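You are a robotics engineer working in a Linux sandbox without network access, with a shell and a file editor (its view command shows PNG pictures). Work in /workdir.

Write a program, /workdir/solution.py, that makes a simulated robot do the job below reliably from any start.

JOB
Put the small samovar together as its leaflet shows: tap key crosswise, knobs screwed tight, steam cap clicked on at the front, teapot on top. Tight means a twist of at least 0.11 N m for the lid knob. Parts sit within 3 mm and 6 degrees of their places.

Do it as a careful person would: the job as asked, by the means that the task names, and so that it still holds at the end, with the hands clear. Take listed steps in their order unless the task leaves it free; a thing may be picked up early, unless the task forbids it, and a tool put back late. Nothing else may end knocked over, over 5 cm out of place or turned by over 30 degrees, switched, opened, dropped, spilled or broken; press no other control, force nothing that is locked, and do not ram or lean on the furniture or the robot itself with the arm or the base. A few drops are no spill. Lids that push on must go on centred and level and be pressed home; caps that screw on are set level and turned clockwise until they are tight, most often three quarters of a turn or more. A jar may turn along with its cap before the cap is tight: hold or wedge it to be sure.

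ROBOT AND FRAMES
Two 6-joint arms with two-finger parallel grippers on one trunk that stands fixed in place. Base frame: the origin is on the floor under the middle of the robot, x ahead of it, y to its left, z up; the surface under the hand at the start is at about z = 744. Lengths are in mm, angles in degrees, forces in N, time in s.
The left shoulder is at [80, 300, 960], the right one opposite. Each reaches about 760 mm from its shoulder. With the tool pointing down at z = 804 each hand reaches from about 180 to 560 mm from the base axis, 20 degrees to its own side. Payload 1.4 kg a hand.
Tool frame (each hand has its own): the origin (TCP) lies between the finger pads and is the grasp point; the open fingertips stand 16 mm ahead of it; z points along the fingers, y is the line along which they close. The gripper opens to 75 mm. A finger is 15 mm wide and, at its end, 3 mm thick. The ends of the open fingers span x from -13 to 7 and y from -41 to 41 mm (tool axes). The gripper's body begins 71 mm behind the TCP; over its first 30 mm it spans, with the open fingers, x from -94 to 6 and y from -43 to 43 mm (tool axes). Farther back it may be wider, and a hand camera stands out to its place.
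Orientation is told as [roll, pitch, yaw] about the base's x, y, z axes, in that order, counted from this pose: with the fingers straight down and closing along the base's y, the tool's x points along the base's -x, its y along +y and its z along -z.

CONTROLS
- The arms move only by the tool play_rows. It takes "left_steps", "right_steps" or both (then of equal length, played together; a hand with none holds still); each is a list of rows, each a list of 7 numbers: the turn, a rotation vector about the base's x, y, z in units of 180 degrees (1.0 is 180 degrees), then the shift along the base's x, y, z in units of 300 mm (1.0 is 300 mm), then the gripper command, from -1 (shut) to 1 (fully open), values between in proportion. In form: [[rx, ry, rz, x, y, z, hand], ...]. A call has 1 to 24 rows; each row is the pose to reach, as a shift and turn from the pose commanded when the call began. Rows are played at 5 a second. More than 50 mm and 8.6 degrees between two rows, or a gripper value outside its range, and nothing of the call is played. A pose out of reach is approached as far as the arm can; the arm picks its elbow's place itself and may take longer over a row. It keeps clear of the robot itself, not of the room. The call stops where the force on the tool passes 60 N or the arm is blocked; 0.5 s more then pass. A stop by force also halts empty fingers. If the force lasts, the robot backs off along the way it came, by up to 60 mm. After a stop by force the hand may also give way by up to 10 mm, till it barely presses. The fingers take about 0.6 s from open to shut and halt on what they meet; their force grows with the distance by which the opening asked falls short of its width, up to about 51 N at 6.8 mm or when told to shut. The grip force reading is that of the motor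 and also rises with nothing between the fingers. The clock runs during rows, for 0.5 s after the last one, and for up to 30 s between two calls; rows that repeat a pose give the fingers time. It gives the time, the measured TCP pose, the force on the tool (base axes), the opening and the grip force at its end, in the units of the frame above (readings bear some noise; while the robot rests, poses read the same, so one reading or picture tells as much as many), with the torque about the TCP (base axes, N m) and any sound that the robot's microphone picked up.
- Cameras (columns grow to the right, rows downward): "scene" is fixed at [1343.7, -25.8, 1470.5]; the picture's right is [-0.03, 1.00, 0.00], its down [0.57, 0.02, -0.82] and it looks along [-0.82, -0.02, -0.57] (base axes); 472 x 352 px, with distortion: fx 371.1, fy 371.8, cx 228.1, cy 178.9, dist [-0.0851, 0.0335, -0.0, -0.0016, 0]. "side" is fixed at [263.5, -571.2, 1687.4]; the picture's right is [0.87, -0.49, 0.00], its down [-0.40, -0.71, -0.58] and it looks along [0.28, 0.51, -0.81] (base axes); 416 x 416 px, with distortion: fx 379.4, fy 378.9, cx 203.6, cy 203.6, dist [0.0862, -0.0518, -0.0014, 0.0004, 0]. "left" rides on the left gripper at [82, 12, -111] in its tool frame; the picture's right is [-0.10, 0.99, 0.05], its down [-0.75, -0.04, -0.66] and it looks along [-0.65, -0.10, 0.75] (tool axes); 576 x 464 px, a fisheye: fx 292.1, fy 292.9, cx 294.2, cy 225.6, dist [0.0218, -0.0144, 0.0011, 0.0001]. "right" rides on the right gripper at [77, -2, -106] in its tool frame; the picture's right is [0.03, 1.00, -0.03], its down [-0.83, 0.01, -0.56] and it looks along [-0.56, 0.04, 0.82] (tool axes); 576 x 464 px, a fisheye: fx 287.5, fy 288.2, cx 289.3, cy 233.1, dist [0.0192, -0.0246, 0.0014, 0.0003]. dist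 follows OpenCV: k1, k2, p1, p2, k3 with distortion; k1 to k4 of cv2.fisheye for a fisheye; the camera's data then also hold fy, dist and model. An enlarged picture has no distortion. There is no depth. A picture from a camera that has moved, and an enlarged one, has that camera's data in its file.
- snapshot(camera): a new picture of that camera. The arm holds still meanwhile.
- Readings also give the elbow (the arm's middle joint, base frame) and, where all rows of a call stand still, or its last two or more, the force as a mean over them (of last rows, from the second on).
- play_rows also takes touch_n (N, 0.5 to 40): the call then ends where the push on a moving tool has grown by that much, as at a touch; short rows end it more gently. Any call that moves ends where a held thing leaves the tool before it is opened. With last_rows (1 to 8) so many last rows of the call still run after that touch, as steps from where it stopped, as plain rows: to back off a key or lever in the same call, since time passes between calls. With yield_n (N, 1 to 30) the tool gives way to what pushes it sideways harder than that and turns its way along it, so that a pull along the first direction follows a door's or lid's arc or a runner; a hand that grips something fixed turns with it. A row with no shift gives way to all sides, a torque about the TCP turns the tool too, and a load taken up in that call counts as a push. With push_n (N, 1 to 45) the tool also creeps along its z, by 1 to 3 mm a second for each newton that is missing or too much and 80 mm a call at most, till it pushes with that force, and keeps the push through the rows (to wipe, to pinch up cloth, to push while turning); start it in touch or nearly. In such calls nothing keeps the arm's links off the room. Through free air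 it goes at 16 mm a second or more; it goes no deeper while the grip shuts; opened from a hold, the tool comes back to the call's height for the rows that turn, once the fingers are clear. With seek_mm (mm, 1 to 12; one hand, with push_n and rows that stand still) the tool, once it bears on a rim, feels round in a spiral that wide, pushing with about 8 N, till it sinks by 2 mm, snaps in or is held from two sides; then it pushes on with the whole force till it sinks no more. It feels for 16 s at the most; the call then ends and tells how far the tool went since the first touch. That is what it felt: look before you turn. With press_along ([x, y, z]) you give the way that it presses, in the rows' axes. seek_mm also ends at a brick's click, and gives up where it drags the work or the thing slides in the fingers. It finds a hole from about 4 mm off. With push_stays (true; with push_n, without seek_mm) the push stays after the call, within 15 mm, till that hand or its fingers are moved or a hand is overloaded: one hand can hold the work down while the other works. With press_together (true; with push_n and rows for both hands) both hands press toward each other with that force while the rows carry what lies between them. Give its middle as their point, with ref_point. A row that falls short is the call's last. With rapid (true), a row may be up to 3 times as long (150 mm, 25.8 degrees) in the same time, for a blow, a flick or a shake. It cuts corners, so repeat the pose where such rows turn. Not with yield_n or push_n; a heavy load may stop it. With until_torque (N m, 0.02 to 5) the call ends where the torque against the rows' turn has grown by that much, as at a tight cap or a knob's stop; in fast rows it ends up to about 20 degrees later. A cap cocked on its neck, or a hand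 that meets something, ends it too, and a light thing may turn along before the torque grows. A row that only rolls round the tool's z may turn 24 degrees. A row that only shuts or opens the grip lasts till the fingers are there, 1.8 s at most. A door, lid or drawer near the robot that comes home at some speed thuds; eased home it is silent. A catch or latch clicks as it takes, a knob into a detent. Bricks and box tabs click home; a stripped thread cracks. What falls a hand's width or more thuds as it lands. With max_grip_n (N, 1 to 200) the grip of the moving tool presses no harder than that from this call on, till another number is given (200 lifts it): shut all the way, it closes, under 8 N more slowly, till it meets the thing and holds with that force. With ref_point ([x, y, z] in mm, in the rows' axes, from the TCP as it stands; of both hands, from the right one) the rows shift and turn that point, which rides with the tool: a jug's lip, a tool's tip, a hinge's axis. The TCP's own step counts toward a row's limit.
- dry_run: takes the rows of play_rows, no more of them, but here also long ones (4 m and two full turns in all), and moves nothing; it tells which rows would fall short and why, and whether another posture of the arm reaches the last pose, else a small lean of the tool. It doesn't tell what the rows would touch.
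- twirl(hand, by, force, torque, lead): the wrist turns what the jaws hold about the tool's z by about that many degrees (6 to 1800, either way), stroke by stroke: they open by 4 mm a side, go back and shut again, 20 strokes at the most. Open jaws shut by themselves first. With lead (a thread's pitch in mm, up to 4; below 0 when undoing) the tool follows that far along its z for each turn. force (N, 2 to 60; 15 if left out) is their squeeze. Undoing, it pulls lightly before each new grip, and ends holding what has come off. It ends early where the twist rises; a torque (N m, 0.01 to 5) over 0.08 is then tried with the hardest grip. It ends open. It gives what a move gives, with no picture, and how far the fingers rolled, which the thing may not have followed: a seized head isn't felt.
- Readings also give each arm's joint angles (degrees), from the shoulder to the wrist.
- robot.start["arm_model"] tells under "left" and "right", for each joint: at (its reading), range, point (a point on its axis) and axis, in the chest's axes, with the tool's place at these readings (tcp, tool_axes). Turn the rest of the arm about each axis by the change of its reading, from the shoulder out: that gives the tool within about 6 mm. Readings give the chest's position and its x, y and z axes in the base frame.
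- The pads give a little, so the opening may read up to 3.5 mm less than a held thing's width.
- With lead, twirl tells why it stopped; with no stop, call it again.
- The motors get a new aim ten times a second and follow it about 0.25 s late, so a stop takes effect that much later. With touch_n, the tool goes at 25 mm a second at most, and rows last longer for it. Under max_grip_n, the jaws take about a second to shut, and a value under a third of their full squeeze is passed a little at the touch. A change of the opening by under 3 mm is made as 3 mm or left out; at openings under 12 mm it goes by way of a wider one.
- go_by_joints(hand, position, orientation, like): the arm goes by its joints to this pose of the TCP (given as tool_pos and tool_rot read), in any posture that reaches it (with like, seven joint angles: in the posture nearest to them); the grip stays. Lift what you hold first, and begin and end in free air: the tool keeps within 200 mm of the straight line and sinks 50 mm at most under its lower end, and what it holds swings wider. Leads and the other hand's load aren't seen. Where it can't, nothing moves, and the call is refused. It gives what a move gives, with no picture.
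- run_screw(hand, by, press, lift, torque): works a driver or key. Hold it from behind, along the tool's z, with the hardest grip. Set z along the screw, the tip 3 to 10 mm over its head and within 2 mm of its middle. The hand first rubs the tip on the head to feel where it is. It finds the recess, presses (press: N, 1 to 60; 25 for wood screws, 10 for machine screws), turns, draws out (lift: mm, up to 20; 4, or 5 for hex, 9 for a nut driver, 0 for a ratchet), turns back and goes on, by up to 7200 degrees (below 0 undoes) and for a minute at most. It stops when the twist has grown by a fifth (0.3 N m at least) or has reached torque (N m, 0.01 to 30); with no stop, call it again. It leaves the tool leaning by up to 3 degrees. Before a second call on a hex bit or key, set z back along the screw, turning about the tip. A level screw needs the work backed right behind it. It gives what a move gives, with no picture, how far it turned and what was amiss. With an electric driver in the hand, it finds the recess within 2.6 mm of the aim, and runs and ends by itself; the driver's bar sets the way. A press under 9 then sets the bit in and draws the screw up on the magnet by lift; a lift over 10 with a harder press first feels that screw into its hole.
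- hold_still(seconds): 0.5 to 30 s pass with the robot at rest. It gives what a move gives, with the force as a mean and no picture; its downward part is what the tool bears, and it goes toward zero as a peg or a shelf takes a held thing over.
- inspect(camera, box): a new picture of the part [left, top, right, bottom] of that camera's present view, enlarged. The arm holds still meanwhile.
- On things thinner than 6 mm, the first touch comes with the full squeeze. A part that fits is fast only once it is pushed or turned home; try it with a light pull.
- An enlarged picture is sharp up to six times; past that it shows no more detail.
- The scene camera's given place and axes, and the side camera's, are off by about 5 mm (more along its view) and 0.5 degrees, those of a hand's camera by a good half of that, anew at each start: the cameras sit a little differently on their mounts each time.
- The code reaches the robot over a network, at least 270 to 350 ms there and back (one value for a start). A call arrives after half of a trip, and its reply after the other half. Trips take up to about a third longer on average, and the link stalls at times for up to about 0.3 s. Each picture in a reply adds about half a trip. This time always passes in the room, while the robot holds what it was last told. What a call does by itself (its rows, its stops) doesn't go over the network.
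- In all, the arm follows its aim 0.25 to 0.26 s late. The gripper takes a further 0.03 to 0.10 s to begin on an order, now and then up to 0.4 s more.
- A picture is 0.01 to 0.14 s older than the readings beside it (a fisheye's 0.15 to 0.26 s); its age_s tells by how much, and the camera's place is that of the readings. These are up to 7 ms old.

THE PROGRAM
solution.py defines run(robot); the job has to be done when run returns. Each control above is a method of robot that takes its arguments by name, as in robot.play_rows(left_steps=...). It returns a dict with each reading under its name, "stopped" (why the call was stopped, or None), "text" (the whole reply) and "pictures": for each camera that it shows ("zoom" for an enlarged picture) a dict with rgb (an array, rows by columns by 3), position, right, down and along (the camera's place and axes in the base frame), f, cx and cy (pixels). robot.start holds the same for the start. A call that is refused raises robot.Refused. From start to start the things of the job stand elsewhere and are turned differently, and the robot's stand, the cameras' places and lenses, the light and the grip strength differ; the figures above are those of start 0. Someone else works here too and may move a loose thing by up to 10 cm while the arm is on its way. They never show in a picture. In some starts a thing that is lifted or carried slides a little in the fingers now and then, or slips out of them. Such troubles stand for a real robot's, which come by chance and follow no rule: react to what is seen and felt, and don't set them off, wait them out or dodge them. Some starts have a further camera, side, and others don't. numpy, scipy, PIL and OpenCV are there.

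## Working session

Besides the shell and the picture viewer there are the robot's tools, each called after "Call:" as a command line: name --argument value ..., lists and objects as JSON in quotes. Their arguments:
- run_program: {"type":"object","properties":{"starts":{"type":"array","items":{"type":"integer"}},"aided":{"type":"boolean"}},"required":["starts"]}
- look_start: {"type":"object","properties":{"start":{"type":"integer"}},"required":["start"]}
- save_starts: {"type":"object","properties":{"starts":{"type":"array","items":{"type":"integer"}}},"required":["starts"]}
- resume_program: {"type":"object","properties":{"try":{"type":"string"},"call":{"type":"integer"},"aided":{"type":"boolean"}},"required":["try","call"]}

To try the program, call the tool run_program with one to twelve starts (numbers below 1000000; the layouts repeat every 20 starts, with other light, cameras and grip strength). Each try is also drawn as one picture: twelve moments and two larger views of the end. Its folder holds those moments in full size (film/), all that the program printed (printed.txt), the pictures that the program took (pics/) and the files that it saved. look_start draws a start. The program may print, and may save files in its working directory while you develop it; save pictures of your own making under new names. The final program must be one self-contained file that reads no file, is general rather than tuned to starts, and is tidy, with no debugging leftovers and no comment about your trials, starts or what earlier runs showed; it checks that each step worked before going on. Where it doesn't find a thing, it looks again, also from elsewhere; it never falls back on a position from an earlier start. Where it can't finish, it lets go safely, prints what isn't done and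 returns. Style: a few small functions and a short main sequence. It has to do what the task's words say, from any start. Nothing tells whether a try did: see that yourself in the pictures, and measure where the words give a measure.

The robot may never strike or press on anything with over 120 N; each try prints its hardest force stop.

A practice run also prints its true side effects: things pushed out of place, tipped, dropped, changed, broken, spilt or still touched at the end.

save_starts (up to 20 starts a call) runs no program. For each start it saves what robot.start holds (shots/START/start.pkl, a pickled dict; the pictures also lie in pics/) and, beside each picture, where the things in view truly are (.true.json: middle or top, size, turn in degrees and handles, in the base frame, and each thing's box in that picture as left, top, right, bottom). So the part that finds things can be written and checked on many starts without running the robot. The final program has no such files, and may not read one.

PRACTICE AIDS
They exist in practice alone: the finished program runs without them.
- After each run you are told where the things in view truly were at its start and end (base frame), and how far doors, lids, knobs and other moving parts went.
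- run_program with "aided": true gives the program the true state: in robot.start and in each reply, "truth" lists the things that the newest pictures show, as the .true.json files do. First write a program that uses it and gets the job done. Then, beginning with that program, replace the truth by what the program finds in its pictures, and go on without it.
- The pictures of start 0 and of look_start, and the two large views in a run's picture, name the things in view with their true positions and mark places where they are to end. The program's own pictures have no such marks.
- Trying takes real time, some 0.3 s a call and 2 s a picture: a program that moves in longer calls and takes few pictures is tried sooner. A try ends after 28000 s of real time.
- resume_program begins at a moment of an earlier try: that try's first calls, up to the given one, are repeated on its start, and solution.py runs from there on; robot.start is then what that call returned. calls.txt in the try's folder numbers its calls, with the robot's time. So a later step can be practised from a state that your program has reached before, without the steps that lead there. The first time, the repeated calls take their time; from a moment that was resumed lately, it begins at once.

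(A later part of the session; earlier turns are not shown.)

```bash
cd /workdir && wc -l src/*.py && cat tools/build.sh && cat src/a_geometry.py src/b_dev.py src/d_arm.py
```

```text
  256 src/a_geometry.py
   12 src/b_dev.py
  288 src/c_vision.py
  229 src/d_arm.py
  170 src/e_world.py
  238 src/f_plan.py
  195 src/g_sight.py
  410 src/h_steps.py
 1798 total
#!/bin/bash
# usage: build.sh [dev tail file]
cd /workdir
cat src/a_geometry.py src/b_dev.py src/c_vision.py src/d_arm.py $(ls src/[e-z]_*.py 2>/dev/null) "$@" > solution.py
python -c "import solution"
"""Puts the small samovar together in the order of its leaflet.

Every part is a simple solid model. Its outline is fitted to enlarged pictures of the hands' cameras, which tells where
the part lies from the fingers, whatever the motors read. Lengths are in mm, angles in degrees, poses are 4 x 4 matrices.
"""
import contextlib
import copy
import heapq
import itertools
import re
from functools import cached_property, lru_cache, partial

import cv2
import numpy as np
from scipy.spatial import ConvexHull
from scipy.spatial.transform import Rotation

UP = np.array([0.0, 0.0, 1.0])
HANDS = ("left", "right")
norm = np.linalg.norm


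class Trouble(Exception):
    """A step has not worked."""


# ---------------------------------------------------------------- poses

def rot(vector):
    return Rotation.from_rotvec(np.radians(vector)).as_matrix()


def rotvec(R):
    return np.degrees(Rotation.from_matrix(R[:3, :3]).as_rotvec())


def pose(R=np.eye(3), at=(0, 0, 0)):
    T = np.eye(4)
    T[:3, :3], T[:3, 3] = R, at
    return T


def shift(x=0.0, y=0.0, z=0.0):
    return pose(at=(x, y, z))


def spin(angle):
    return pose(rot(angle * UP))


def about(point, vector):
    """The turn by a rotation vector about a point."""
    R = rot(vector)
    return pose(R, point - R @ point)


def inv(T):
    return pose(T[:3, :3].T, -T[:3, :3].T @ T[:3, 3])


def apply(T, points):
    return np.asarray(points, float) @ T[:3, :3].T + T[:3, 3]


def unit(v):
    return v / (norm(v, axis=-1, keepdims=True) + 1e-12)


def wrap(angle, period=360):
    return (angle + period / 2) % period - period / 2


def heading(v):
    return np.degrees(np.arctan2(v[1], v[0]))


def angle_between(a, b):
    return np.degrees(np.arctan2(norm(np.cross(a, b)), np.dot(a, b)))


def swing(a, b):
    """The least rotation that takes direction a to direction b."""
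    return rot(unit(np.cross(a, b)) * angle_between(a, b))


def moved(T, step):
    """T shifted by step[:3] and turned about its own origin by step[3:], both in the outer axes."""
    return pose(rot(step[3:]) @ T[:3, :3], T[:3, 3] + step[:3])


def raised(T, height):
    return shift(z=height) @ T


def gap(A, B):
    """The step that moves pose A to pose B."""
    return np.r_[B[:3, 3] - A[:3, 3], rotvec(B[:3, :3] @ A[:3, :3].T)]


# ---------------------------------------------------------------- solids
# A solid has a bounding ball, a signed distance and edges. An edge is a row of: its two ends, the normals of its two
# faces, whether it is convex and whether it is a crease.

class Lathe:
    """A profile of (radius, height), running anticlockwise, turned about an axis.

    Sharp corners show as lines. A third value in a corner overrules that: 1 for a line, 0 for smooth, None for unseen.
    """

    def __init__(self, profile, at=(0, 0, 0), axis=UP, sides=40):
        self.corners, self.sides = profile, sides
        self.profile = np.array([c[:2] for c in profile], float)
        self.frame = pose(swing(UP, unit(np.array(axis, float))), at)
        self.low, self.high = self.profile[:, 1].min(), self.profile[:, 1].max()
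        self.centre = apply(self.frame, (self.low + self.high) / 2 * UP)
        self.radius = np.hypot(self.profile[:, 0].max(), (self.high - self.low) / 2)

    @cached_property
    def edges(self):
        def ring(radius, height, offset=0.0):
            a = (np.arange(self.sides) + offset) * 2 * np.pi / self.sides
            return np.c_[radius * np.cos(a), radius * np.sin(a), np.full(self.sides, height)]

        def add(a, b, n1, n2, convex, crease):
            R = self.frame[:3, :3]
            rows.append(np.c_[apply(self.frame, a), apply(self.frame, b), n1 @ R.T, n2 @ R.T,
                              np.tile([convex, crease], (self.sides, 1))])

        rows, ahead = [], np.roll(self.profile, -1, 0)
        along = unit(ahead - self.profile)
        for i, corner in enumerate(self.corners):
            (r0, z0), (r1, z1) = along[i - 1], along[i]
            crease = corner[2] if len(corner) > 2 else r0 * r1 + z0 * z1 < 0.9
            if corner[0] > 0 and crease is not None:
                add(ring(*corner[:2]), ring(*corner[:2], 1), ring(z0, -r0, 0.5), ring(z1, -r1, 0.5),
                    r0 * z1 - z0 * r1 > -1e-6, crease)
            if z1 > 0.05:
                add(ring(*corner[:2]), ring(*ahead[i]), ring(z1, -r1, -0.5), ring(z1, -r1, 0.5), True, False)
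        return np.vstack(rows)

    @cached_property
    def field(self):
        size = np.ceil([4 * (self.high - self.low) + 240, 4 * self.profile[:, 0].max() + 120]).astype(int)
        mask = np.zeros(size, np.uint8)
        cv2.fillPoly(mask, [np.round(64 * (self.profile - [0, self.low - 30])).astype(np.int32)], 1, shift=4)
        return (cv2.distanceTransform(1 - mask, cv2.DIST_L2, 5) - np.maximum(
            cv2.distanceTransform(mask, cv2.DIST_L2, 5) - 1, 0)) / 4

    def distance(self, points):
        q = apply(inv(self.frame), points)
        row, column = 4 * (q[..., 2] - self.low + 30) + 0.5, 4 * np.hypot(q[..., 0], q[..., 1]) + 0.5
        i, k = np.clip(row, 0, self.field.shape[0] - 1), np.minimum(column, self.field.shape[1] - 1)
        return self.field[i.astype(int), k.astype(int)] + np.maximum(abs(row - i), column - k) / 4


class Hull:
    """The convex solid round some points."""

    def __init__(self, points):
        points = np.array(points, float)
        hull = ConvexHull(points)
        self.planes = np.unique(hull.equations.round(5), axis=0)
        self.centre = (points.min(0) + points.max(0)) / 2
        self.radius = norm(points - self.centre, axis=1).max()
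        normal = hull.equations[:, :3]
        self.edges = np.array([
            np.r_[points[np.delete(hull.simplices[i], k)].ravel(), normal[i], normal[j], 1, normal[i] @ normal[j] < 0.9]
            for i, around in enumerate(hull.neighbors) for k, j in enumerate(around)
            if i < j and normal[i] @ normal[j] < 0.9999])

    def distance(self, points):
        return (points @ self.planes[:, :3].T + self.planes[:, 3]).max(-1)


class Placed:
    """A solid at another pose."""

    def __init__(self, solid, T):
        self.solid, self.back, self.centre, self.radius = solid, inv(T), apply(T, solid.centre), solid.radius
        a, b, first, second, flags = np.split(solid.edges, [3, 6, 9, 12], axis=1)
        self.edges = np.c_[apply(T, a), apply(T, b), first @ T[:3, :3].T, second @ T[:3, :3].T, flags]

    def distance(self, points):
        return self.solid.distance(apply(self.back, points))


def box(xs, ys, zs):
    return Hull(list(itertools.product(xs, ys, zs)))


def rod(a, b, radius, end_radius=None, ends=1):
    """A round bar from a to b; ends tells whether its ends show as lines."""
    length = norm(np.subtract(b, a))
    profile = [(0, 0), (radius, 0, ends), (end_radius or radius, length, ends), (0, length)]
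    return Lathe(profile, a, np.subtract(b, a), 24)


def tube(points):
    """A bent bar through points of (x, y, z, radius)."""
    return [rod(a[:3], b[:3], a[3], b[3], None) for a, b in zip(points, points[1:])]


class Shape:
    """A thing made of solids.

    Its marks are the solids that show how an otherwise round thing is turned. Its bulk only takes up room.
    """

    def __init__(self, *solids, marks=(), bulk=()):
        self.solids, self.plain, self.marked = [*solids, *marks, *bulk], solids, marks
        self.edges = np.vstack([s.edges for s in (*solids, *marks)])
        self.core = Shape(*solids, bulk=bulk) if marks else self
        self.marks = Shape(*marks, bulk=(*solids, *bulk)) if marks else None
        corners = np.vstack([self.edges[:, :3], self.edges[:, 3:6]])
        self.centre = (corners.min(0) + corners.max(0)) / 2
        self.corners = corners[ConvexHull(corners).vertices]
        self.radius = norm(self.corners - self.centre, axis=1).max()

    @cached_property
    def balls(self):
        """Rows of (x, y, z, radius) that fill the thing."""
        step = self.radius / 4.5
        grid = self.centre + step * np.array(list(itertools.product(range(-5, 6), repeat=3)))
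        depth = self.distance(grid)
        return np.c_[grid, 0.6 * step - np.maximum(depth, 0)][depth < 0.55 * step]

    @cached_property
    def skin(self):
        """Some points spread through the thing's material."""
        points = self.centre + self.radius * np.random.default_rng(0).uniform(-1, 1, (20000, 3))
        return points[self.distance(points) < 0][:80]

    def distance(self, points, reach=30.0):
        """The distance of each point from the thing, up to reach."""
        result = np.full(len(points), float(reach))
        for solid in self.solids:
            near = norm(points - solid.centre, axis=1) < solid.radius + reach
            if near.any():
                result[near] = np.minimum(result[near], solid.distance(points[near]))
        return result

    def hides(self, points, eye):
        """Which of the points the thing hides from the eye."""
        hidden = np.zeros(len(points), bool)
        way, length = unit(eye - points), norm(eye - points, axis=1)
        for solid in self.solids:
            middle = ((solid.centre - points) * way).sum(1)
            half = solid.radius ** 2 - ((solid.centre - points) ** 2).sum(1) + middle ** 2
            half = np.sqrt(np.maximum(half, 0))
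            first, last = np.maximum(middle - half, 0), np.minimum(middle + half, length)
            test = np.flatnonzero((last > first) & ~hidden)
            if len(test):
                steps = np.linspace(0, 1, int(np.clip(solid.radius, 12, 48))) ** 1.4
                depth = first[test, None] + (last - first)[test, None] * steps
                hidden[test] = solid.distance(points[test, None] + depth[..., None] * way[test, None]).min(1) < -0.4
        return hidden


import sys; sys.path.insert(0, '/workdir/dev')
import models as M
from functools import lru_cache
PAR = M.params()
SH = {n: M.build(n, PAR[n]) for n in PAR if n != 'fingers'}
@lru_cache(None)
def fingers(opening): return M.build('fingers', PAR['fingers'], opening)
BODY, KEY, LID, KNOB, CAP, CROWN, POT, POT_LID, BOARD = (SH[n] for n in 'body key lid knob cap crown pot potlid board'.split())
RING_BOARD = M.build('board', PAR['board'], 1)
RING = Shape(RING_BOARD.solids[-1])


# ---------------------------------------------------------------- arms

DOWN = np.diag([-1.0, 1.0, -1.0])
LIMITS = np.array([[-148, -88, 24, -88, 2, -118], [173, 118, 175, 88, 178, 118]])
UPPER_ARM, FOREARM, WRIST, HAND_LENGTH, HAND_OFFSET = 264.0, 252.2, 74.0, 166.3, 44.0
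STIFFNESS = np.radians([80, 80, 80, 10, 10, 10]) * 1000  # N mm per degree
QUIVER = np.array([0.35, 0.85, -0.85, -1.1, 0.5, 0.4])  # degrees that shake each joint free of its friction
WIDE_OPEN = 75.0
FINGERTIP = np.array([3.5, 0, 15.5])  # the corner that is lowest when the fingers lean forward


def aimed(bearing, lean, at=(0, 0, 0)):
    """A tool pose with level jaws, whose fingers point down and lean forward by lean toward a bearing."""
    return pose(rot(bearing * UP) @ rot([0, -lean, 0]) @ DOWN, at)


def posture(base, T):
    """For tool poses T of the arm at base: the degrees left to the nearest joint limit, the places of the elbow and
    the wrist's two hinges, and the axes of the wrist's three joints."""
    x, z = T[..., :3, 0], T[..., :3, 2]
    hinge = T[..., :3, 3] - HAND_OFFSET * x - HAND_LENGTH * z - base
    out = unit(hinge * [1, 1, 0])
    across = np.cross(UP, out)
    pitch = np.arctan2(-z[..., 2], (z * out).sum(-1))
    ahead = out * np.cos(pitch)[..., None] - UP * np.sin(pitch)[..., None]
    wrist = hinge - WRIST * ahead
    r, h = (wrist * out).sum(-1) - 20, wrist[..., 2]
    bend = np.arccos(np.clip((r * r + h * h - UPPER_ARM ** 2 - FOREARM ** 2) / (2 * UPPER_ARM * FOREARM), -1, 1))
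    lift = np.arctan2(h, r) + np.arctan2(FOREARM * np.sin(bend), UPPER_ARM + FOREARM * np.cos(bend))
    elbow = out * (20 + UPPER_ARM * np.cos(lift))[..., None] + UP * (UPPER_ARM * np.sin(lift))[..., None]
    pin = np.cross(across, ahead)
    roll = np.arctan2((np.cross(pin, x) * z).sum(-1), (pin * x).sum(-1))
    swivel = np.arctan2(out[..., 1], out[..., 0]) * -np.sign(base[1])
    sway = np.arcsin(np.clip((z * across).sum(-1), -1, 1))
    joints = np.degrees(np.stack([swivel, -lift, bend, pitch + lift - bend, sway, roll], -1)) + [0, 90, 13.8, -13.8, 90, 0]
    room = np.minimum((joints - LIMITS[0]) * [1, 1, 0.5, 1, 1, 1], LIMITS[1] - joints).min(-1)
    return room, base + np.stack([elbow, wrist, hinge], -2), np.stack([across, pin, z], -1)


def joint_axes(base, T):
    """A point on each joint's axis, and the axes, from the shoulder out."""
    _, (elbow, wrist, hinge), axes = posture(base, T)
    across, pin, z = axes.T
    points = [base, base + 20 * np.cross(across, UP), elbow, wrist, hinge, hinge]
    return np.array(points), np.array([UP, across, across, across, pin, z])


def bent(base, T, angles):
    """A tool pose after the joints have turned on by some angles."""
    for point, axis, angle in reversed(list(zip(*joint_axes(base, T), angles))):
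        T = about(point, angle * axis) @ T
    return T


def yielding(base, T, point, force):
    """By how many degrees the soft joints give way when the tool exerts a force at a point."""
    points, axes = joint_axes(base, T)
    return (np.cross(point - points, force) * axes).sum(1) / STIFFNESS


def glide(poses, base, length=8.0, angle=2.0):
    """Closely spaced poses through the given ones. The tool turns about the upright as the arm's joints allow."""
    path = [poses[0]]
    for A, B in zip(poses, poses[1:]):
        middle = heading(A[:3, 3] + B[:3, 3] - 2 * base)
        turn = wrap(heading(B[:, 1]) - 90 - middle) - wrap(heading(A[:, 1]) - 90 - middle)
        rest = rotvec(rot(-turn * UP) @ B[:3, :3] @ A[:3, :3].T)
        count = int(max(norm(B[:3, 3] - A[:3, 3]) / length, np.hypot(turn, norm(rest)) / angle)) + 1
        share = np.arange(1, count + 1)[:, None] / count
        stretch = np.tile(np.eye(4), (count, 1, 1))
        stretch[:, :3, :3] = rot(share * turn * UP) @ rot(share * rest) @ A[:3, :3]
        stretch[:, :3, 3] = A[:3, 3] + share * (B[:3, 3] - A[:3, 3])
        path += list(stretch)


class Arm:
    """One arm with its camera. Its pose is the motors' reading, put right by what its pictures have shown."""

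    def __init__(self, robot, hand, sounds):
        self.robot, self.hand, self.sounds = robot, hand, sounds
        self.side = 1 if hand == "left" else -1
        self.shoulder = np.array([60.0, 300.0 * self.side, 960.0])
        self.offset, self.slack, self.doubt = np.zeros(3), np.zeros(6), np.diag([0, 0.8, 0.8, 2.5, 2, 2.5]) ** 2
        self.held, self.hold, self.width, self.grip, self.knows_errors = None, None, 0.0, WIDE_OPEN, False
        self.take_in(robot.start)
        self.aim, self.sag, self.push = self.read, np.zeros(6), np.zeros(3)
        self.lens = Lens(robot.snapshot(camera=hand)["pictures"][hand])
        self.mount = self.told_mount = inv(self.read) @ self.lens.pose
        self.finger_match = 0.15
        self.find_fingers()

    def find_fingers(self):
        """Puts the camera's place on the hand right by where it sees the fingers."""
        picture = self.look(self.pose[:3, 3], 58)
        (shape, T), = picture.blockers
        picture.blockers = []
        fit = fit_near(picture, shape, [T], 10, [3, 3, 3, 0.2, 0.2, 0.2], grain=0.015)
        if fit.match > self.finger_match:
            self.mount, self.finger_match = inv(fit.pose) @ T @ self.mount, fit.match

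    def take_in(self, reply):
        turn = Rotation.from_euler("xyz", reply[f"{self.hand}_tool_rot"], degrees=True).as_matrix()
        self.read = pose(turn @ DOWN, reply[f"{self.hand}_tool_pos"])
        self.opening, self.reply = reply[f"{self.hand}_opening"], reply

    @property
    def base(self):
        return self.shoulder + self.offset

    @property
    def pose(self):
        return shift(*self.offset) @ bent(self.shoulder, self.read, self.slack)

    def aim_for(self, T, push):
        """The pose to command, so that the soft joints bring the tool to T, bear the held thing and push with a force."""
        point, force = apply(T, FINGERTIP), push
        if self.held:
            point, force = (T @ self.hold)[:3, 3], push + self.held.weight * UP * (not self.held.seated)
        return moved(shift(*-self.offset) @ bent(self.base, T, yielding(self.base, T, point, force) - self.slack), self.sag)

    @property
    def twist(self):
        """The torque (N m) against a clockwise turn about the upright."""
        return self.reply[f"{self.hand}_moment"][2]

    @property
    def load(self):
        """The force (N) with which the tool presses down."""
        return self.reply[f"{self.hand}_force"][2]

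    def learn_level(self, up, spread):
        """Learns the joints' errors from a direction that was seen and is known to be the upright."""
        axes, before = joint_axes(self.shoulder, self.read)[1].T[:2], self.pose
        self.doubt = self.doubt + np.diag([0, 0, 0, 0.02, 0.02, 0.02])
        error, weight = rotvec(swing(up, UP))[:2], np.linalg.inv(axes @ self.doubt @ axes.T + spread)
        if error @ weight @ error < 12:
            gain = self.doubt @ axes.T @ weight
            self.slack, self.doubt = self.slack + gain @ error, self.doubt - gain @ axes @ self.doubt
            self.offset = self.offset - gap(before, self.pose)[:3]

    def play(self, aims, **options):
        """Commands poses, one to a row."""
        steps = np.array([gap(self.aim, T) for T in aims])
        rows = np.c_[steps[:, 3:] / 180, steps[:, :3] / 300, np.full(len(aims), 2 * self.grip / WIDE_OPEN - 1)]
        self.take_in(self.robot.play_rows(**{f"{self.hand}_steps": rows.tolist()}, **options))
        cut_short = self.reply["stopped"] or "out of reach" * ("out of reach" in self.reply["text"])
        self.aim, self.push = (self.read, np.zeros(3)) if cut_short else (aims[-1], self.push)
        self.sounds += re.findall("snap|pop", " ".join(re.findall("heard:.*", self.reply["text"])))
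        if self.held and (self.opening < 0.4 * self.width or "left the tool" in cut_short):
            self.held.slip((self.pose @ self.hold)[:3, 3])
            self.held = None
            raise Trouble("it has slipped out of the fingers")
        if cut_short:
            raise Trouble(f"the {self.hand} arm has stopped short: {cut_short}")

    def rows(self, path, pace, push=np.zeros(3)):
        """The aims that take up a push and lead along a path by up to pace mm a row, with a gentle start and end."""
        ramp, self.push = np.linspace(self.push, push, int(norm(push - self.push) / 2) + 1)[1:], push
        aims = [self.aim] + [self.aim_for(path[0], force) for force in ramp] + [self.aim_for(T, push) for T in path]
        sizes = [gap(A, B) for A, B in zip(aims, aims[1:])]
        way = np.r_[0, np.cumsum([max(norm(s[:3]) / pace, norm(s[3:]) / min(pace, 7.5), 1e-6) for s in sizes])]
        speeds = np.ones(int(way[-1]) + 2)
        speeds[[0, -1]] = 0.5
        marks = np.interp(np.cumsum(speeds) / speeds.sum() * way[-1], way, np.arange(len(way)))
        return [moved(aims[k], sizes[k] * (m - k)) for m in marks for k in [min(int(m), len(sizes) - 1)]]

    def follow(self, path, pace):
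        rows = self.rows(path, pace)
        for first in range(0, len(rows), 22):
            self.play(rows[first:first + 22])

    def move(self, T):
        self.follow(glide([self.pose, T], self.base), 9)

    def creep(self, *path, push=np.zeros(3), pace=5.0):
        """Moves slowly along a short path. A fading quiver of the joints brings the tool to rest in spite of their friction."""
        rows = self.rows(path, pace, push)
        rows += [rows[-1]] * 13
        rows = [bent(self.shoulder, T, QUIVER * (-1) ** k * min(k / 15, 1)) for k, T in enumerate(rows[::-1])][::-1]
        for last in range((len(rows) - 1) % 24 + 1, len(rows) + 1, 24):
            self.play(rows[max(last - 24, 0):last])

    def ease(self):
        """Takes back any push."""
        self.follow([self.pose], 7)

    def settle(self, T, within=0.7):
        """Moves to a pose close by and learns by how much the soft joints fall short. Tells whether the way was free."""
        before = self.sag
        for _ in range(5):
            self.creep(T)
            error = gap(self.pose, T)
            if norm(error[:2]) < within and abs(error[2]) < 1.3 * within and norm(error[3:]) < within:
                break
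            self.sag = self.sag + error * (0.9 if norm(error[:3]) > 2 else 0.6)
            if norm((self.sag - before)[:3]) > 14:
                self.sag = before
                self.ease()
                return False
        return True

    def lower(self, T, beyond=0.0):
        """Lowers the tool to a pose, or up to some way beyond it, till it is held up. Gives the height that is left."""
        height = gap(T, self.pose)[2]
        while height > -beyond and gap(T, self.pose)[2] < height + 3:
            height = max(height - 4.5, -beyond)
            self.creep(raised(T, height))
        return gap(T, self.pose)[2]

    def rub(self, T, radius):
        """Pushes down lightly while the tool spirals out from a pose and back to it."""
        spiral = [shift(*(rot(a * UP) @ [radius * np.sin(np.radians(a / 4)), 0, 0])) @ T for a in range(0, 721, 30)]
        self.creep(*spiral, push=-2.5 * UP, pace=1.2)

    def set_grip(self, opening, **options):
        before, self.grip = self.grip, float(np.clip(opening, 0, WIDE_OPEN))
        if options or self.grip != before:
            self.play([self.aim], **options)

    def look(self, point, radius):
        """An enlarged picture of a ball, which knows where the camera and the fingers are."""
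        picture = enlarge(self.robot, self.hand, self.lens, apply(inv(self.pose @ self.mount), point), radius)
        self.read = picture.pose @ inv(self.told_mount)
        picture.pose = self.pose @ self.mount
        picture.blockers = [(fingers(round(self.opening)), self.pose)]
        return picture
```

```bash
cd /workdir && cat src/e_world.py src/f_plan.py
```

```text
# ---------------------------------------------------------------- things and where they are

BOARD_TOP = 9.0
TINTS = {"brass": lambda r, g, b: b < 0.62 * r,
         "dark": lambda r, g, b: (g < 125) & (b > 0.55 * r) & (b < 1.35 * r + 8),
         "white": lambda r, g, b: (g > 70) & (b > 0.55 * r) & (b < 1.3 * r),
         "blue": lambda r, g, b: (b > 1.1 * r + 8) & (b > g)}


class Thing:
    """A thing on the table.

    period: the turn after which it looks the same, 0 if it is round; tilts: the ways it may lie; home: where to look
    first; grips: (height on its axis, width, turns about the axis) at which it may be taken; parent and seat: its place
    in the finished samovar; depth: how far it sinks into that place.
    """

    def __init__(self, name, shape, tint, period=0, tilts=(0,), home=None, grips=(), parent=None, seat=None, depth=0.0):
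        self.name, self.shape, self.tint, self.period, self.tilts, self.home = name, shape, tint, period, tilts, home
        self.grips, self.parent, self.seat, self.depth = grips, parent, seat, depth
        self.pose, self.sure, self.seated, self.tight, self.done = None, False, False, False, False
        self.last_near, self.not_at, self.failures, self.turned = [], [], 0, 0
        self.squeeze, self.rest, self.weight, self.turn_tolerance, self.loose_fit = 30.0, 0.0, 0.15, 3.5, False
        self.pad_depths, self.skews, self.spare_grips = (9, 13) if len(tilts) > 1 else (9,), (0,), []
        self.viewing_lean = 50

    @property
    def centre(self):
        return apply(self.pose, self.shape.centre)

    @property
    def goal(self):
        return self.parent.pose @ self.seat

    def lose(self, place):
        """Notes that it has gone missing near a place."""
        self.pose, self.seated, self.sure, self.turned, self.last_near = None, False, False, 0, [place]

    def slip(self, place):
        """Notes that it has fallen from a place. Over its seat, it may have dropped into it."""
        self.lose(place)
        if norm((place - self.goal[:3, 3])[:2]) < 12:
            self.pose, self.seated = self.goal, True

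    def unspun(self, T, before):
        """A new pose; if the thing is round, without a turn about its axis from the pose before."""
        return T if self.period else pose(swing(before[:3, 2], T[:3, 2]) @ before[:3, :3], T[:3, 3])

    def resting(self, tilt, turn, place):
        """Its pose when it lies on a surface with its middle over a place."""
        R = rot(turn * UP) @ rot([tilt, 0, 0])
        middle = R @ self.shape.core.centre
        return pose(R, place - np.r_[middle[:2], (self.shape.corners @ R[2]).min() * (tilt > 0)])


class Bench:
    """The robot, the table's height and all things on the table."""

    def __init__(self, robot):
        self.robot, self.level, self.rng = robot, 744.0, np.random.default_rng(0)
        self.sounds = []
        self.arms = [Arm(robot, hand, self.sounds) for hand in HANDS]
        self.fixed = {name: Lens(data) for name, data in robot.start["pictures"].items() if name not in HANDS}
        self.views = {}
        round_about, flats = np.arange(0, 360, 10), np.arange(15, 360, 30)
        self.body = Thing("samovar", BODY, "brass", 360)
        left, right = self.boards = [Thing("lid board", RING_BOARD, "blue", 360), Thing("teapot board", BOARD, "blue", 180)]
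        self.key = Thing("tap key", KEY, "brass", 180, (0, 100, 118), left, [(43, 6, (0, 180)), (43, 33, (90, 270))],
                         self.body, shift(0, -102.1, 66), 20)
        self.lid = Thing("lid", LID, "brass", 360, (0,), left, [(24, 49, flats)], self.body, shift(z=146.3), 53)
        self.knobs = [Thing(f"lid knob {k + 1}", KNOB, "dark", 0, (0, 90), left, [(24, 22.6, round_about)],
                            self.lid, shift(x, 0, 13), 10) for k, x in enumerate((-52.6, 52.6))]
        self.cap = Thing("steam cap", CAP, "brass", 0, (0, 90), right, [(11.5, 18.7, round_about)],
                         self.lid, shift(0, -48, 13), 8)
        self.crown = Thing("crown", CROWN, "brass", 0, (0,), right, [(32, 72, round_about)], self.lid, shift(z=30.5), 23)
        self.pot = Thing("teapot", POT, "white", 360, (0,), right, [(58.5, 47, flats)], self.lid, shift(z=61.5), 7)
        self.pot_lid = Thing("teapot lid", POT_LID, "white", 0, (0, 127), right, [(25, 14.8, round_about)],
                             self.pot, shift(z=53.5), 7)
        for small, rest in zip((*self.knobs, self.cap), (3.0, 3.0, 1.7)):
            small.squeeze, small.rest = 200.0, rest
        self.lid.weight, self.crown.weight, self.pot.weight = 1.7, 0.5, 0.9
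        self.crown.loose_fit = self.pot.loose_fit = self.pot_lid.loose_fit = True
        self.lid.turn_tolerance, self.key.skews = 2.2, (0, 30, 60, 90, -60, -30)
        self.key.viewing_lean, self.lid.viewing_lean, self.pot.viewing_lean = 130, 60, 35
        self.key.spare_grips = [(11, 11.8, (turn, turn + 180)) for turn in range(60, 121, 15)]
        self.parts = [self.key, self.lid, *self.knobs, self.cap, self.crown, self.pot, self.pot_lid]

    @property
    def clicked(self):
        """Whether the steam cap was heard to snap on, and not to pop off again."""
        return self.sounds[-1:] == ["snap"]

    def holder(self, thing):
        return next((arm for arm in self.arms if arm.held is thing), None)

    def standing(self, but=()):
        """The things whose places are known and that no hand holds."""
        return [t for t in (self.body, *self.boards, *self.parts)
                if t.pose is not None and t not in but and not self.holder(t)]

    def obstacles(self, but=(), with_boards=True):
        """Shapes and poses of all that the arms keep clear of."""
        found = [(t.shape, t.pose) for t in self.standing(but) if with_boards or t not in self.boards]
        found += [(t.shape, t.goal) for t in self.parts if t.pose is None and t.last_near]
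        if not with_boards and self.boards[0].pose is not None:
            found.append((RING, self.boards[0].pose))
        return found + [(TRUNK, np.eye(4))]

    def free_places(self, thing, count=5):
        """Points near a thing, on or between the boards, that are far from all other things and from the boards' edges."""
        grid = thing.centre + [(x, y, 0) for x in range(-180, 181, 15) for y in range(-180, 181, 15)]
        grid[:, 2] = [self.floor(p) for p in grid]
        flat = [all(self.floor(p + step) == p[2] for step in 36 * np.r_[np.eye(2, 3), -np.eye(2, 3)]) for p in grid]
        table = ConvexHull(np.vstack([apply(t.pose, t.shape.core.corners)[:, :2] for t in self.standing(self.parts)])).equations
        inside = (grid[:, :2] @ table[:, :2].T + table[:, 2]).max(1) < -30
        grid = grid[np.array(flat) & inside & (abs(grid[:, 0] - 420) < 130)]
        low, high = (np.min([shape.distance(apply(inv(T), grid + height * UP), reach)
                             for shape, T in self.obstacles([thing], with_boards=False)], 0)
                     for height, reach in ((15, 60), (130, 110)))
        merit, places = low + 0.7 * high - 0.15 * norm(grid - thing.centre, axis=1), []
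        for point in grid[np.argsort(-merit)]:
            if len(places) < count and all(norm(point - p) > 45 for p in places):
                places.append(point)
        return places

    def floor(self, point):
        """The height of the board or table under a point."""
        on_board = any((abs(apply(inv(b.pose), [*point[:2], self.level])[:2]) < [105, 135]).all()
                       for b in self.boards if b.pose is not None)
        return self.level + BOARD_TOP * on_board

    def grounded(self, thing, T, eye):
        """A pose moved along the line of sight till the thing rests on what is under it."""
        line = apply(T, thing.shape.centre) - eye
        drop = self.floor(eye + line) - apply(T, thing.shape.corners)[:, 2].min()
        return shift(*(line * drop / line[2])) @ T if thing.grips else T

    def update(self, thing, T):
        """Notes a thing's new pose; the parts that sit on it go along."""
        for part in self.parts:
            if part.seated and part.parent is thing:
                self.update(part, T @ inv(thing.pose) @ part.pose)
        thing.pose = T

    def stack(self, thing):
        """The other things that make up the samovar, if this one is part of it."""
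        members = [self.body] + [part for part in self.parts if part.seated]
        return [t for t in self.standing([thing]) if t in members and thing in members]

    def figure(self, thing):
        """The shape of a thing with the parts that are fast on it, hidden in part by the rest of the samovar."""
        plain, marks, bulk = list(thing.shape.plain), list(thing.shape.marked), []
        for other in self.stack(thing):
            solids = [Placed(solid, inv(thing.pose) @ other.pose) for solid in other.shape.solids]
            shown = other.done and other.parent is thing is self.lid
            (bulk if not shown else plain if other is self.crown else marks).extend(solids)
        shape = Shape(*plain, marks=marks, bulk=bulk)
        for whole, own in ((shape, thing.shape), (shape.core, thing.shape.core)):
            whole.centre, whole.radius = own.centre, own.radius
        return shape

    def blocked(self, picture, thing):
        """The picture, told which loose things may hide this one."""
        view = copy.copy(picture)
        view.blockers = picture.blockers + [(a.held.shape, a.pose @ a.hold) for a in self.arms if a.held not in (None, thing)]
        view.riders = len(view.blockers)
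        view.blockers += [(t.shape, t.pose) for t in self.standing([thing, *self.boards, *self.stack(thing)])]
        return view


# ---------------------------------------------------------------- planning

LEANS = np.r_[-130:-70:10, -70:80:5, 80:131:10]
PLAY = 14.0
SKEW_COST = 12.0
TRUNK = Shape(box((-130, 150), (-420, 420), (880, 920)), rod((0, 0, 900), (0, 0, 1500), 45),
              *[rod((60, y, 900), (60, y, 1020), 55) for y in (-300, 300)])


@lru_cache(None)
def hand_balls(opening):
    """Rows of (x, y, z, radius) that cover the hand, with a margin that grows away from the fingertips."""
    balls = [(-44, 0, z, 35) for z in (-100, -133, -166)] + [(x, 5, -122, 12) for x in (0, 25, 50, 70)] + [(88, 5, -116, 21)]
    balls += [(x, y * max(27, opening / 2 + 5), -69, 19) for x in (-78, -44, -10) for y in (-1, -0.33, 0.33, 1)]
    for z, back, thick, count in [(14, -7, 3, 3), (8, -12, 4, 3), (0, -19, 5, 4), (-13, -30, 7, 4), (-28, -47, 12, 4),
                                  (-46, -80, 19, 5)]:
        balls += [(x, side * (opening + thick) / 2, z, thick / 2)
                  for x in np.linspace(back + thick / 2, 5.5 - thick / 2, count) for side in (-1, 1)]
    balls = np.array(balls, float)
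    balls[:, 3] += 0.03 * norm(balls[:, :3], axis=1)
    return balls


def distance_of(points, radii, obstacles):
    """For each row of balls: how far the nearest one is from the obstacles, up to 30 mm."""
    result = np.full(points.shape[:2], 30.0)
    for shape, T in obstacles:
        near = np.nonzero(norm(points - apply(T, shape.centre), axis=2) < shape.radius + 30 + radii)
        if len(near[0]):
            distance = shape.distance(apply(inv(T), points[near]), 75) - radii[near[1]]
            result[near] = np.minimum(result[near], distance)
    return result.min(1)


def clearance(bench, arm, poses, opening, obstacles, load=None):
    """For each tool pose: how far the arm and its load keep from the obstacles, and how far from the table."""
    balls = hand_balls(round(opening))
    if load:
        balls = np.vstack([balls, np.c_[apply(arm.hold, load.shape.balls[:, :3]), load.shape.balls[:, 3]]])
    points = balls[:, :3] @ poses[:, :3, :3].transpose(0, 2, 1) + poses[:, None, :3, 3]
    links = [[0.75, 0.25, 0], [0.5, 0.5, 0], [0.25, 0.75, 0], [0, 1, 0], [0, 0.5, 0.5]] @ posture(arm.base, poses)[1]
    points, radii = np.concatenate([points, links], 1), np.r_[balls[:, 3], np.full(5, 42.0)]
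    return np.c_[distance_of(points, radii, obstacles), (points[..., 2] - radii).min(1) - bench.level]


def route(bench, arm, goal):
    """A clear path from the tool to a goal, through poses drawn at random where the straight way is barred."""
    obstacles, rng = bench.obstacles(), bench.rng
    if arm.held is bench.key and not bench.lid.seated:
        obstacles.append((Shape(rod((0, 0, 100), (0, 0, 500), 50)), bench.body.pose))

    def apart(poses, T):
        cosine = ((poses[..., :3, :3] * T[:3, :3]).sum((-1, -2)) - 1) / 2
        return np.hypot(norm(poses[..., :3, 3] - T[:3, 3], axis=-1), 120 * np.arccos(np.clip(cosine, -1, 1)))

    def margins(poses):
        return np.c_[clearance(bench, arm, poses, arm.opening, obstacles, arm.held), posture(arm.base, poses)[0]]

    def free(poses):
        near_ends = [m - 1.5 + apart(poses, T)[:, None] * [0.12, 0.25, 0.02] for m, T in zip(at_ends, ends)]
        return (margins(poses) >= np.minimum(np.minimum(*near_ends), [18, 75, 4])).all(1)

    def drawn():
        T, spread = straight[int(np.clip(rng.uniform(-0.3, 1.3), 0, 0.999) * len(straight))], rng.uniform(15, 110)
        at = T[:3, 3] + spread * (rng.normal(size=3) + 0.7 * UP)
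        if rng.random() < 0.3:
            return aimed(heading(at - arm.base) + rng.normal(0, 25), rng.uniform(10, 70), at)
        return pose(T[:3, :3] @ rot([0, rng.normal(0, 0.2 * spread), 0]), at)

    ends = np.array([arm.pose, goal])
    at_ends, straight = margins(ends), glide(ends, arm.base)
    if free(straight).all():
        return straight
    for count in (150, 500):
        nodes = np.array([drawn() for _ in range(count)])
        nodes = np.concatenate([ends, nodes[free(nodes)]])
        to_go, queue, reached = apart(nodes, goal), [(0.0, 0.0, 0, [])], set()
        for _ in range(5 * count):
            while queue and queue[0][2] in reached:
                heapq.heappop(queue)
            if not queue:
                break
            _, length, k, before = heapq.heappop(queue)
            if before and not free(glide(nodes[[before[-1], k]], arm.base, 12, 5)).all():
                continue
            if k == 1:
                return glide(nodes[before + [k]], arm.base)
            reached.add(k)
            for i, step in enumerate(apart(nodes, nodes[k])):
                heapq.heappush(queue, (length + step + 1.3 * to_go[i], length + step, i, before + [k]))
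    raise Trouble("no clear way for the arm")


@lru_cache(None)
def grasps(thing):
    """The kinds of grasp, as rows of (width, lean, cost), and for each kind the tool's poses in the thing's frame."""
    kinds, poses = [], []
    for (height, width, turns), depth, lean in itertools.product(thing.grips + thing.spare_grips, thing.pad_depths, LEANS):
        kinds.append((width, lean, min(((lean - 25) / 40) ** 2, 4) + (depth - thing.pad_depths[0]) / 3))
        poses.append([aimed(turn, lean, height * UP) @ shift(1.5, 0, -depth) for turn in turns])
    if len(thing.tilts) > 1:  # lying, it may also be taken by its two ends
        for side, extra in itertools.product((-90, 90), range(0, thing.period or 1, 15)):
            kinds.append((2 * thing.shape.centre[2], 90, 4))
            poses.append([spin(turn + extra) @ pose(rot([side, 0, 0]) @ DOWN, thing.shape.centre) @ shift(1.5, 0, -10)
                          for turn in turns])
    return np.array(kinds), np.array(poses)


def backed_off(T, width, distance):
    """Tool poses drawn back from a grasp: sideways where the thing leaves the fingers no play, else up and back."""
    way = UP - T[..., :3, 2] if width + PLAY / 2 < WIDE_OPEN else 0.5 * UP + unit(T[..., :3, 0] * [1, 1, 0])
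    T = T.copy()
    T[..., :3, 3] += distance * unit(way)
    return T


def vantage(T, width):
    """The tool poses from which a hand looks at a thing before and after a grasp."""
    return raised(backed_off(T, width, 55), 15)


def awkwardness(bench, arm, thing, T, tools, width, rise):
    """How awkward it is to come to a thing at pose T, or to raise it from there, with each of some tool poses."""
    stops = np.stack([tools, backed_off(tools, width, 22), vantage(tools, width), raised(tools, rise)], 1)
    room = posture(arm.base, stops)[0].min(1)
    floor = min(apply(T, thing.shape.corners)[:, 2].min(), bench.level + BOARD_TOP) - bench.level
    opening, cost = min(width + PLAY, WIDE_OPEN), np.full(len(tools), np.inf)
    usable = np.flatnonzero((room > 3) & (abs(tools[:, 2, 1]) < 0.6))
    usable = usable[clearance(bench, arm, tools[usable], opening, [])[:, 1] > floor - 1]
    if len(usable):
        others = bench.obstacles([thing])
        near = clearance(bench, arm, tools[usable], opening, others + [(thing.shape, T)]) - [0, floor - 2]
        usable, near = usable[near.min(1) > -4], near.min(1)[near.min(1) > -4]
        far = clearance(bench, arm, stops[usable, 1:].reshape(-1, 4, 4), opening, others)[:, 0].reshape(-1, 3)
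        clear = np.minimum(near, (far - [1, 6, 1]).min(1))
        sideways = wrap(heading(tools[usable, :3, 1].T) - 90 - heading(T[:3, 3] - arm.base))
        cost[usable] = (np.maximum(20 - room[usable], 0) / 11) ** 2 + (np.maximum(5 - clear, 0) / 3) ** 2 + (sideways / 90) ** 2
        spot, eyes = apply(T, (thing.depth + 3) * UP), (tools[usable] @ arm.mount)[:, None, :3, 3]
        sight = spot + np.linspace(0.2, 0.8, 9)[:, None] * (eyes - spot)
        cost[usable] += np.clip((8 - distance_of(sight, np.zeros(9), others)) / 4, 0, 4)
    return cost


def grasp_costs(bench, thing, T, rise):
    """The awkwardness of each grasp of a thing at pose T, by arm, kind and turn."""
    kinds, poses = grasps(thing)
    costs = np.full((2, *poses.shape[:2]), np.inf)
    widths = [width for _, width, _ in thing.grips] if T[2, 2] > 0.98 else set(kinds[:, 0])
    for (k, arm), width in itertools.product(enumerate(bench.arms), widths):
        tools = T @ poses[kinds[:, 0] == width]
        cost = awkwardness(bench, arm, thing, T, tools.reshape(-1, 4, 4), width, rise)
        costs[k, kinds[:, 0] == width] = cost.reshape(tools.shape[:2])
    return costs


class Move:
    """One carrying of a thing: the arm, its grasp and the grasp's width, and the stopover it leads to, if any."""

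    def __init__(self, bench, thing, taking, leaving, stopover=None):
        kinds, poses = grasps(thing)
        costs = taking + (leaving if thing.period == 360 else leaving.min(2, keepdims=True)) + kinds[:, 2:]
        costs = costs + thing.failures * np.random.default_rng(thing.failures).uniform(0, 2, (2, len(kinds), 1))
        arm, kind, turn = np.unravel_index(costs.argmin(), costs.shape)
        self.cost, self.arm, self.grasp, self.width = costs.min(), bench.arms[arm], poses[kind, turn], kinds[kind, 0]
        self.lean, self.stopover = kinds[kind, 1], stopover


def stopovers(bench, thing):
    """Poses in which a thing may be set down for a new grasp."""
    standing, balls = thing.pose[2, 2] > 0.98, thing.shape.balls
    middle = apply(thing.pose, thing.shape.core.centre)
    places = [np.r_[middle[:2], bench.floor(middle)]] if standing and thing.period == 360 else bench.free_places(thing)
    poses = [thing.resting(0, turn, place) for place in places for turn in range(0, thing.period or 1, 30)]
    if not standing:
        poses += [thing.resting(tilt, turn, place) for tilt in thing.tilts[1:2] for place in places[:3] for turn in range(0, 360, 30)]
    others = bench.obstacles([thing], with_boards=False)
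    return [T for T in poses if distance_of(apply(T, balls[:, :3])[None], balls[:, 3], others)[0] > 3]


def plan(bench, thing):
    """The next move of a part: to its seat, or to the first of up to two stopovers if no one grasp suits both ends."""
    def cheapest(costs, stops):
        moves = [Move(bench, thing, costs, there + onward + 3, T) for T, there, onward in stops]
        return min([Move(bench, thing, costs, seating)] + moves, key=lambda move: move.cost)

    taking = grasp_costs(bench, thing, thing.pose, 30)
    seating = np.min([grasp_costs(bench, thing, thing.goal @ spin(skew), thing.depth + 25) + SKEW_COST * bool(skew)
                      for skew in thing.skews], 0)
    seating += (np.maximum(grasps(thing)[0][:, 1:2] - thing.viewing_lean, 0) / 10) ** 2
    best = cheapest(taking, [])
    if best.cost > 7:
        stops = [(T, grasp_costs(bench, thing, T, 30), np.inf) for T in stopovers(bench, thing)]
        for _ in range(2):
            stops = [(T, there, cheapest(there, [s for s in stops if s[2] < 40]).cost) for T, there, _ in stops]
        best = cheapest(taking, stops)
    return best


def plan_turn(bench, thing, turn=0):
    """The grasp by which a seated part is best turned a little."""
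    costs = np.maximum(*(grasp_costs(bench, thing, thing.pose @ spin(angle), 0) for angle in (0, turn)))
    return Move(bench, thing, costs, np.zeros_like(costs))


def plan_sweep(bench, key):
    """The grasp that would take the key by its faces if it stood crosswise, opened wide enough for it as it stands."""
    (widths, leans, _), (thin, wide) = grasps(key)[0].T, (width for _, width, _ in key.grips)
    costs = grasp_costs(bench, key, key.goal, 0) + 99 * ((widths > thin) | (leans < 25))[:, None]
    move = Move(bench, key, costs, np.zeros_like(costs))
    move.grasp, move.width = spin(gap(key.pose, key.goal)[5]) @ move.grasp, wide
    return move


def plan_strokes(bench, knob):
    """The grasp from which a knob is best turned clockwise, with the angle of a stroke."""
    costs, moves = grasp_costs(bench, knob, knob.pose, 0), []
    for sweep in (40, 60, 90, 120, 150):
        ahead = [np.roll(costs, k, 2) for k in range(sweep // 10 + 1)]
        moves.append(Move(bench, knob, 0.7 * costs + np.mean(ahead, 0) + 0.3 * np.max(ahead, 0) + 360 / sweep, np.zeros_like(costs)))
        moves[-1].sweep = sweep
    return min(moves, key=lambda move: move.cost)


def steadying(bench, thing, force):
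    """A push on a part that points into the samovar's foot, so that it keeps the samovar from sliding and tipping."""
    return force * unit(0.3 * (bench.body.pose[:3, 3] - thing.centre) - 130 * UP)


def plan_press(bench, cap):
    """The grasp in which the joints give way least when the cap is pressed hard."""
    costs = grasp_costs(bench, cap, cap.pose, 0)
    for k, kind, turn in np.argwhere(costs < 30):
        base, tool = bench.arms[k].base, cap.pose @ grasps(cap)[1][kind, turn]
        angles = yielding(base, tool, cap.centre, steadying(bench, cap, 40))
        costs[k, kind, turn] += (norm(angles) / 10) ** 2 + max(8 - posture(base, bent(base, tool, angles))[0], 0)
    return Move(bench, cap, costs, np.zeros_like(costs))
```

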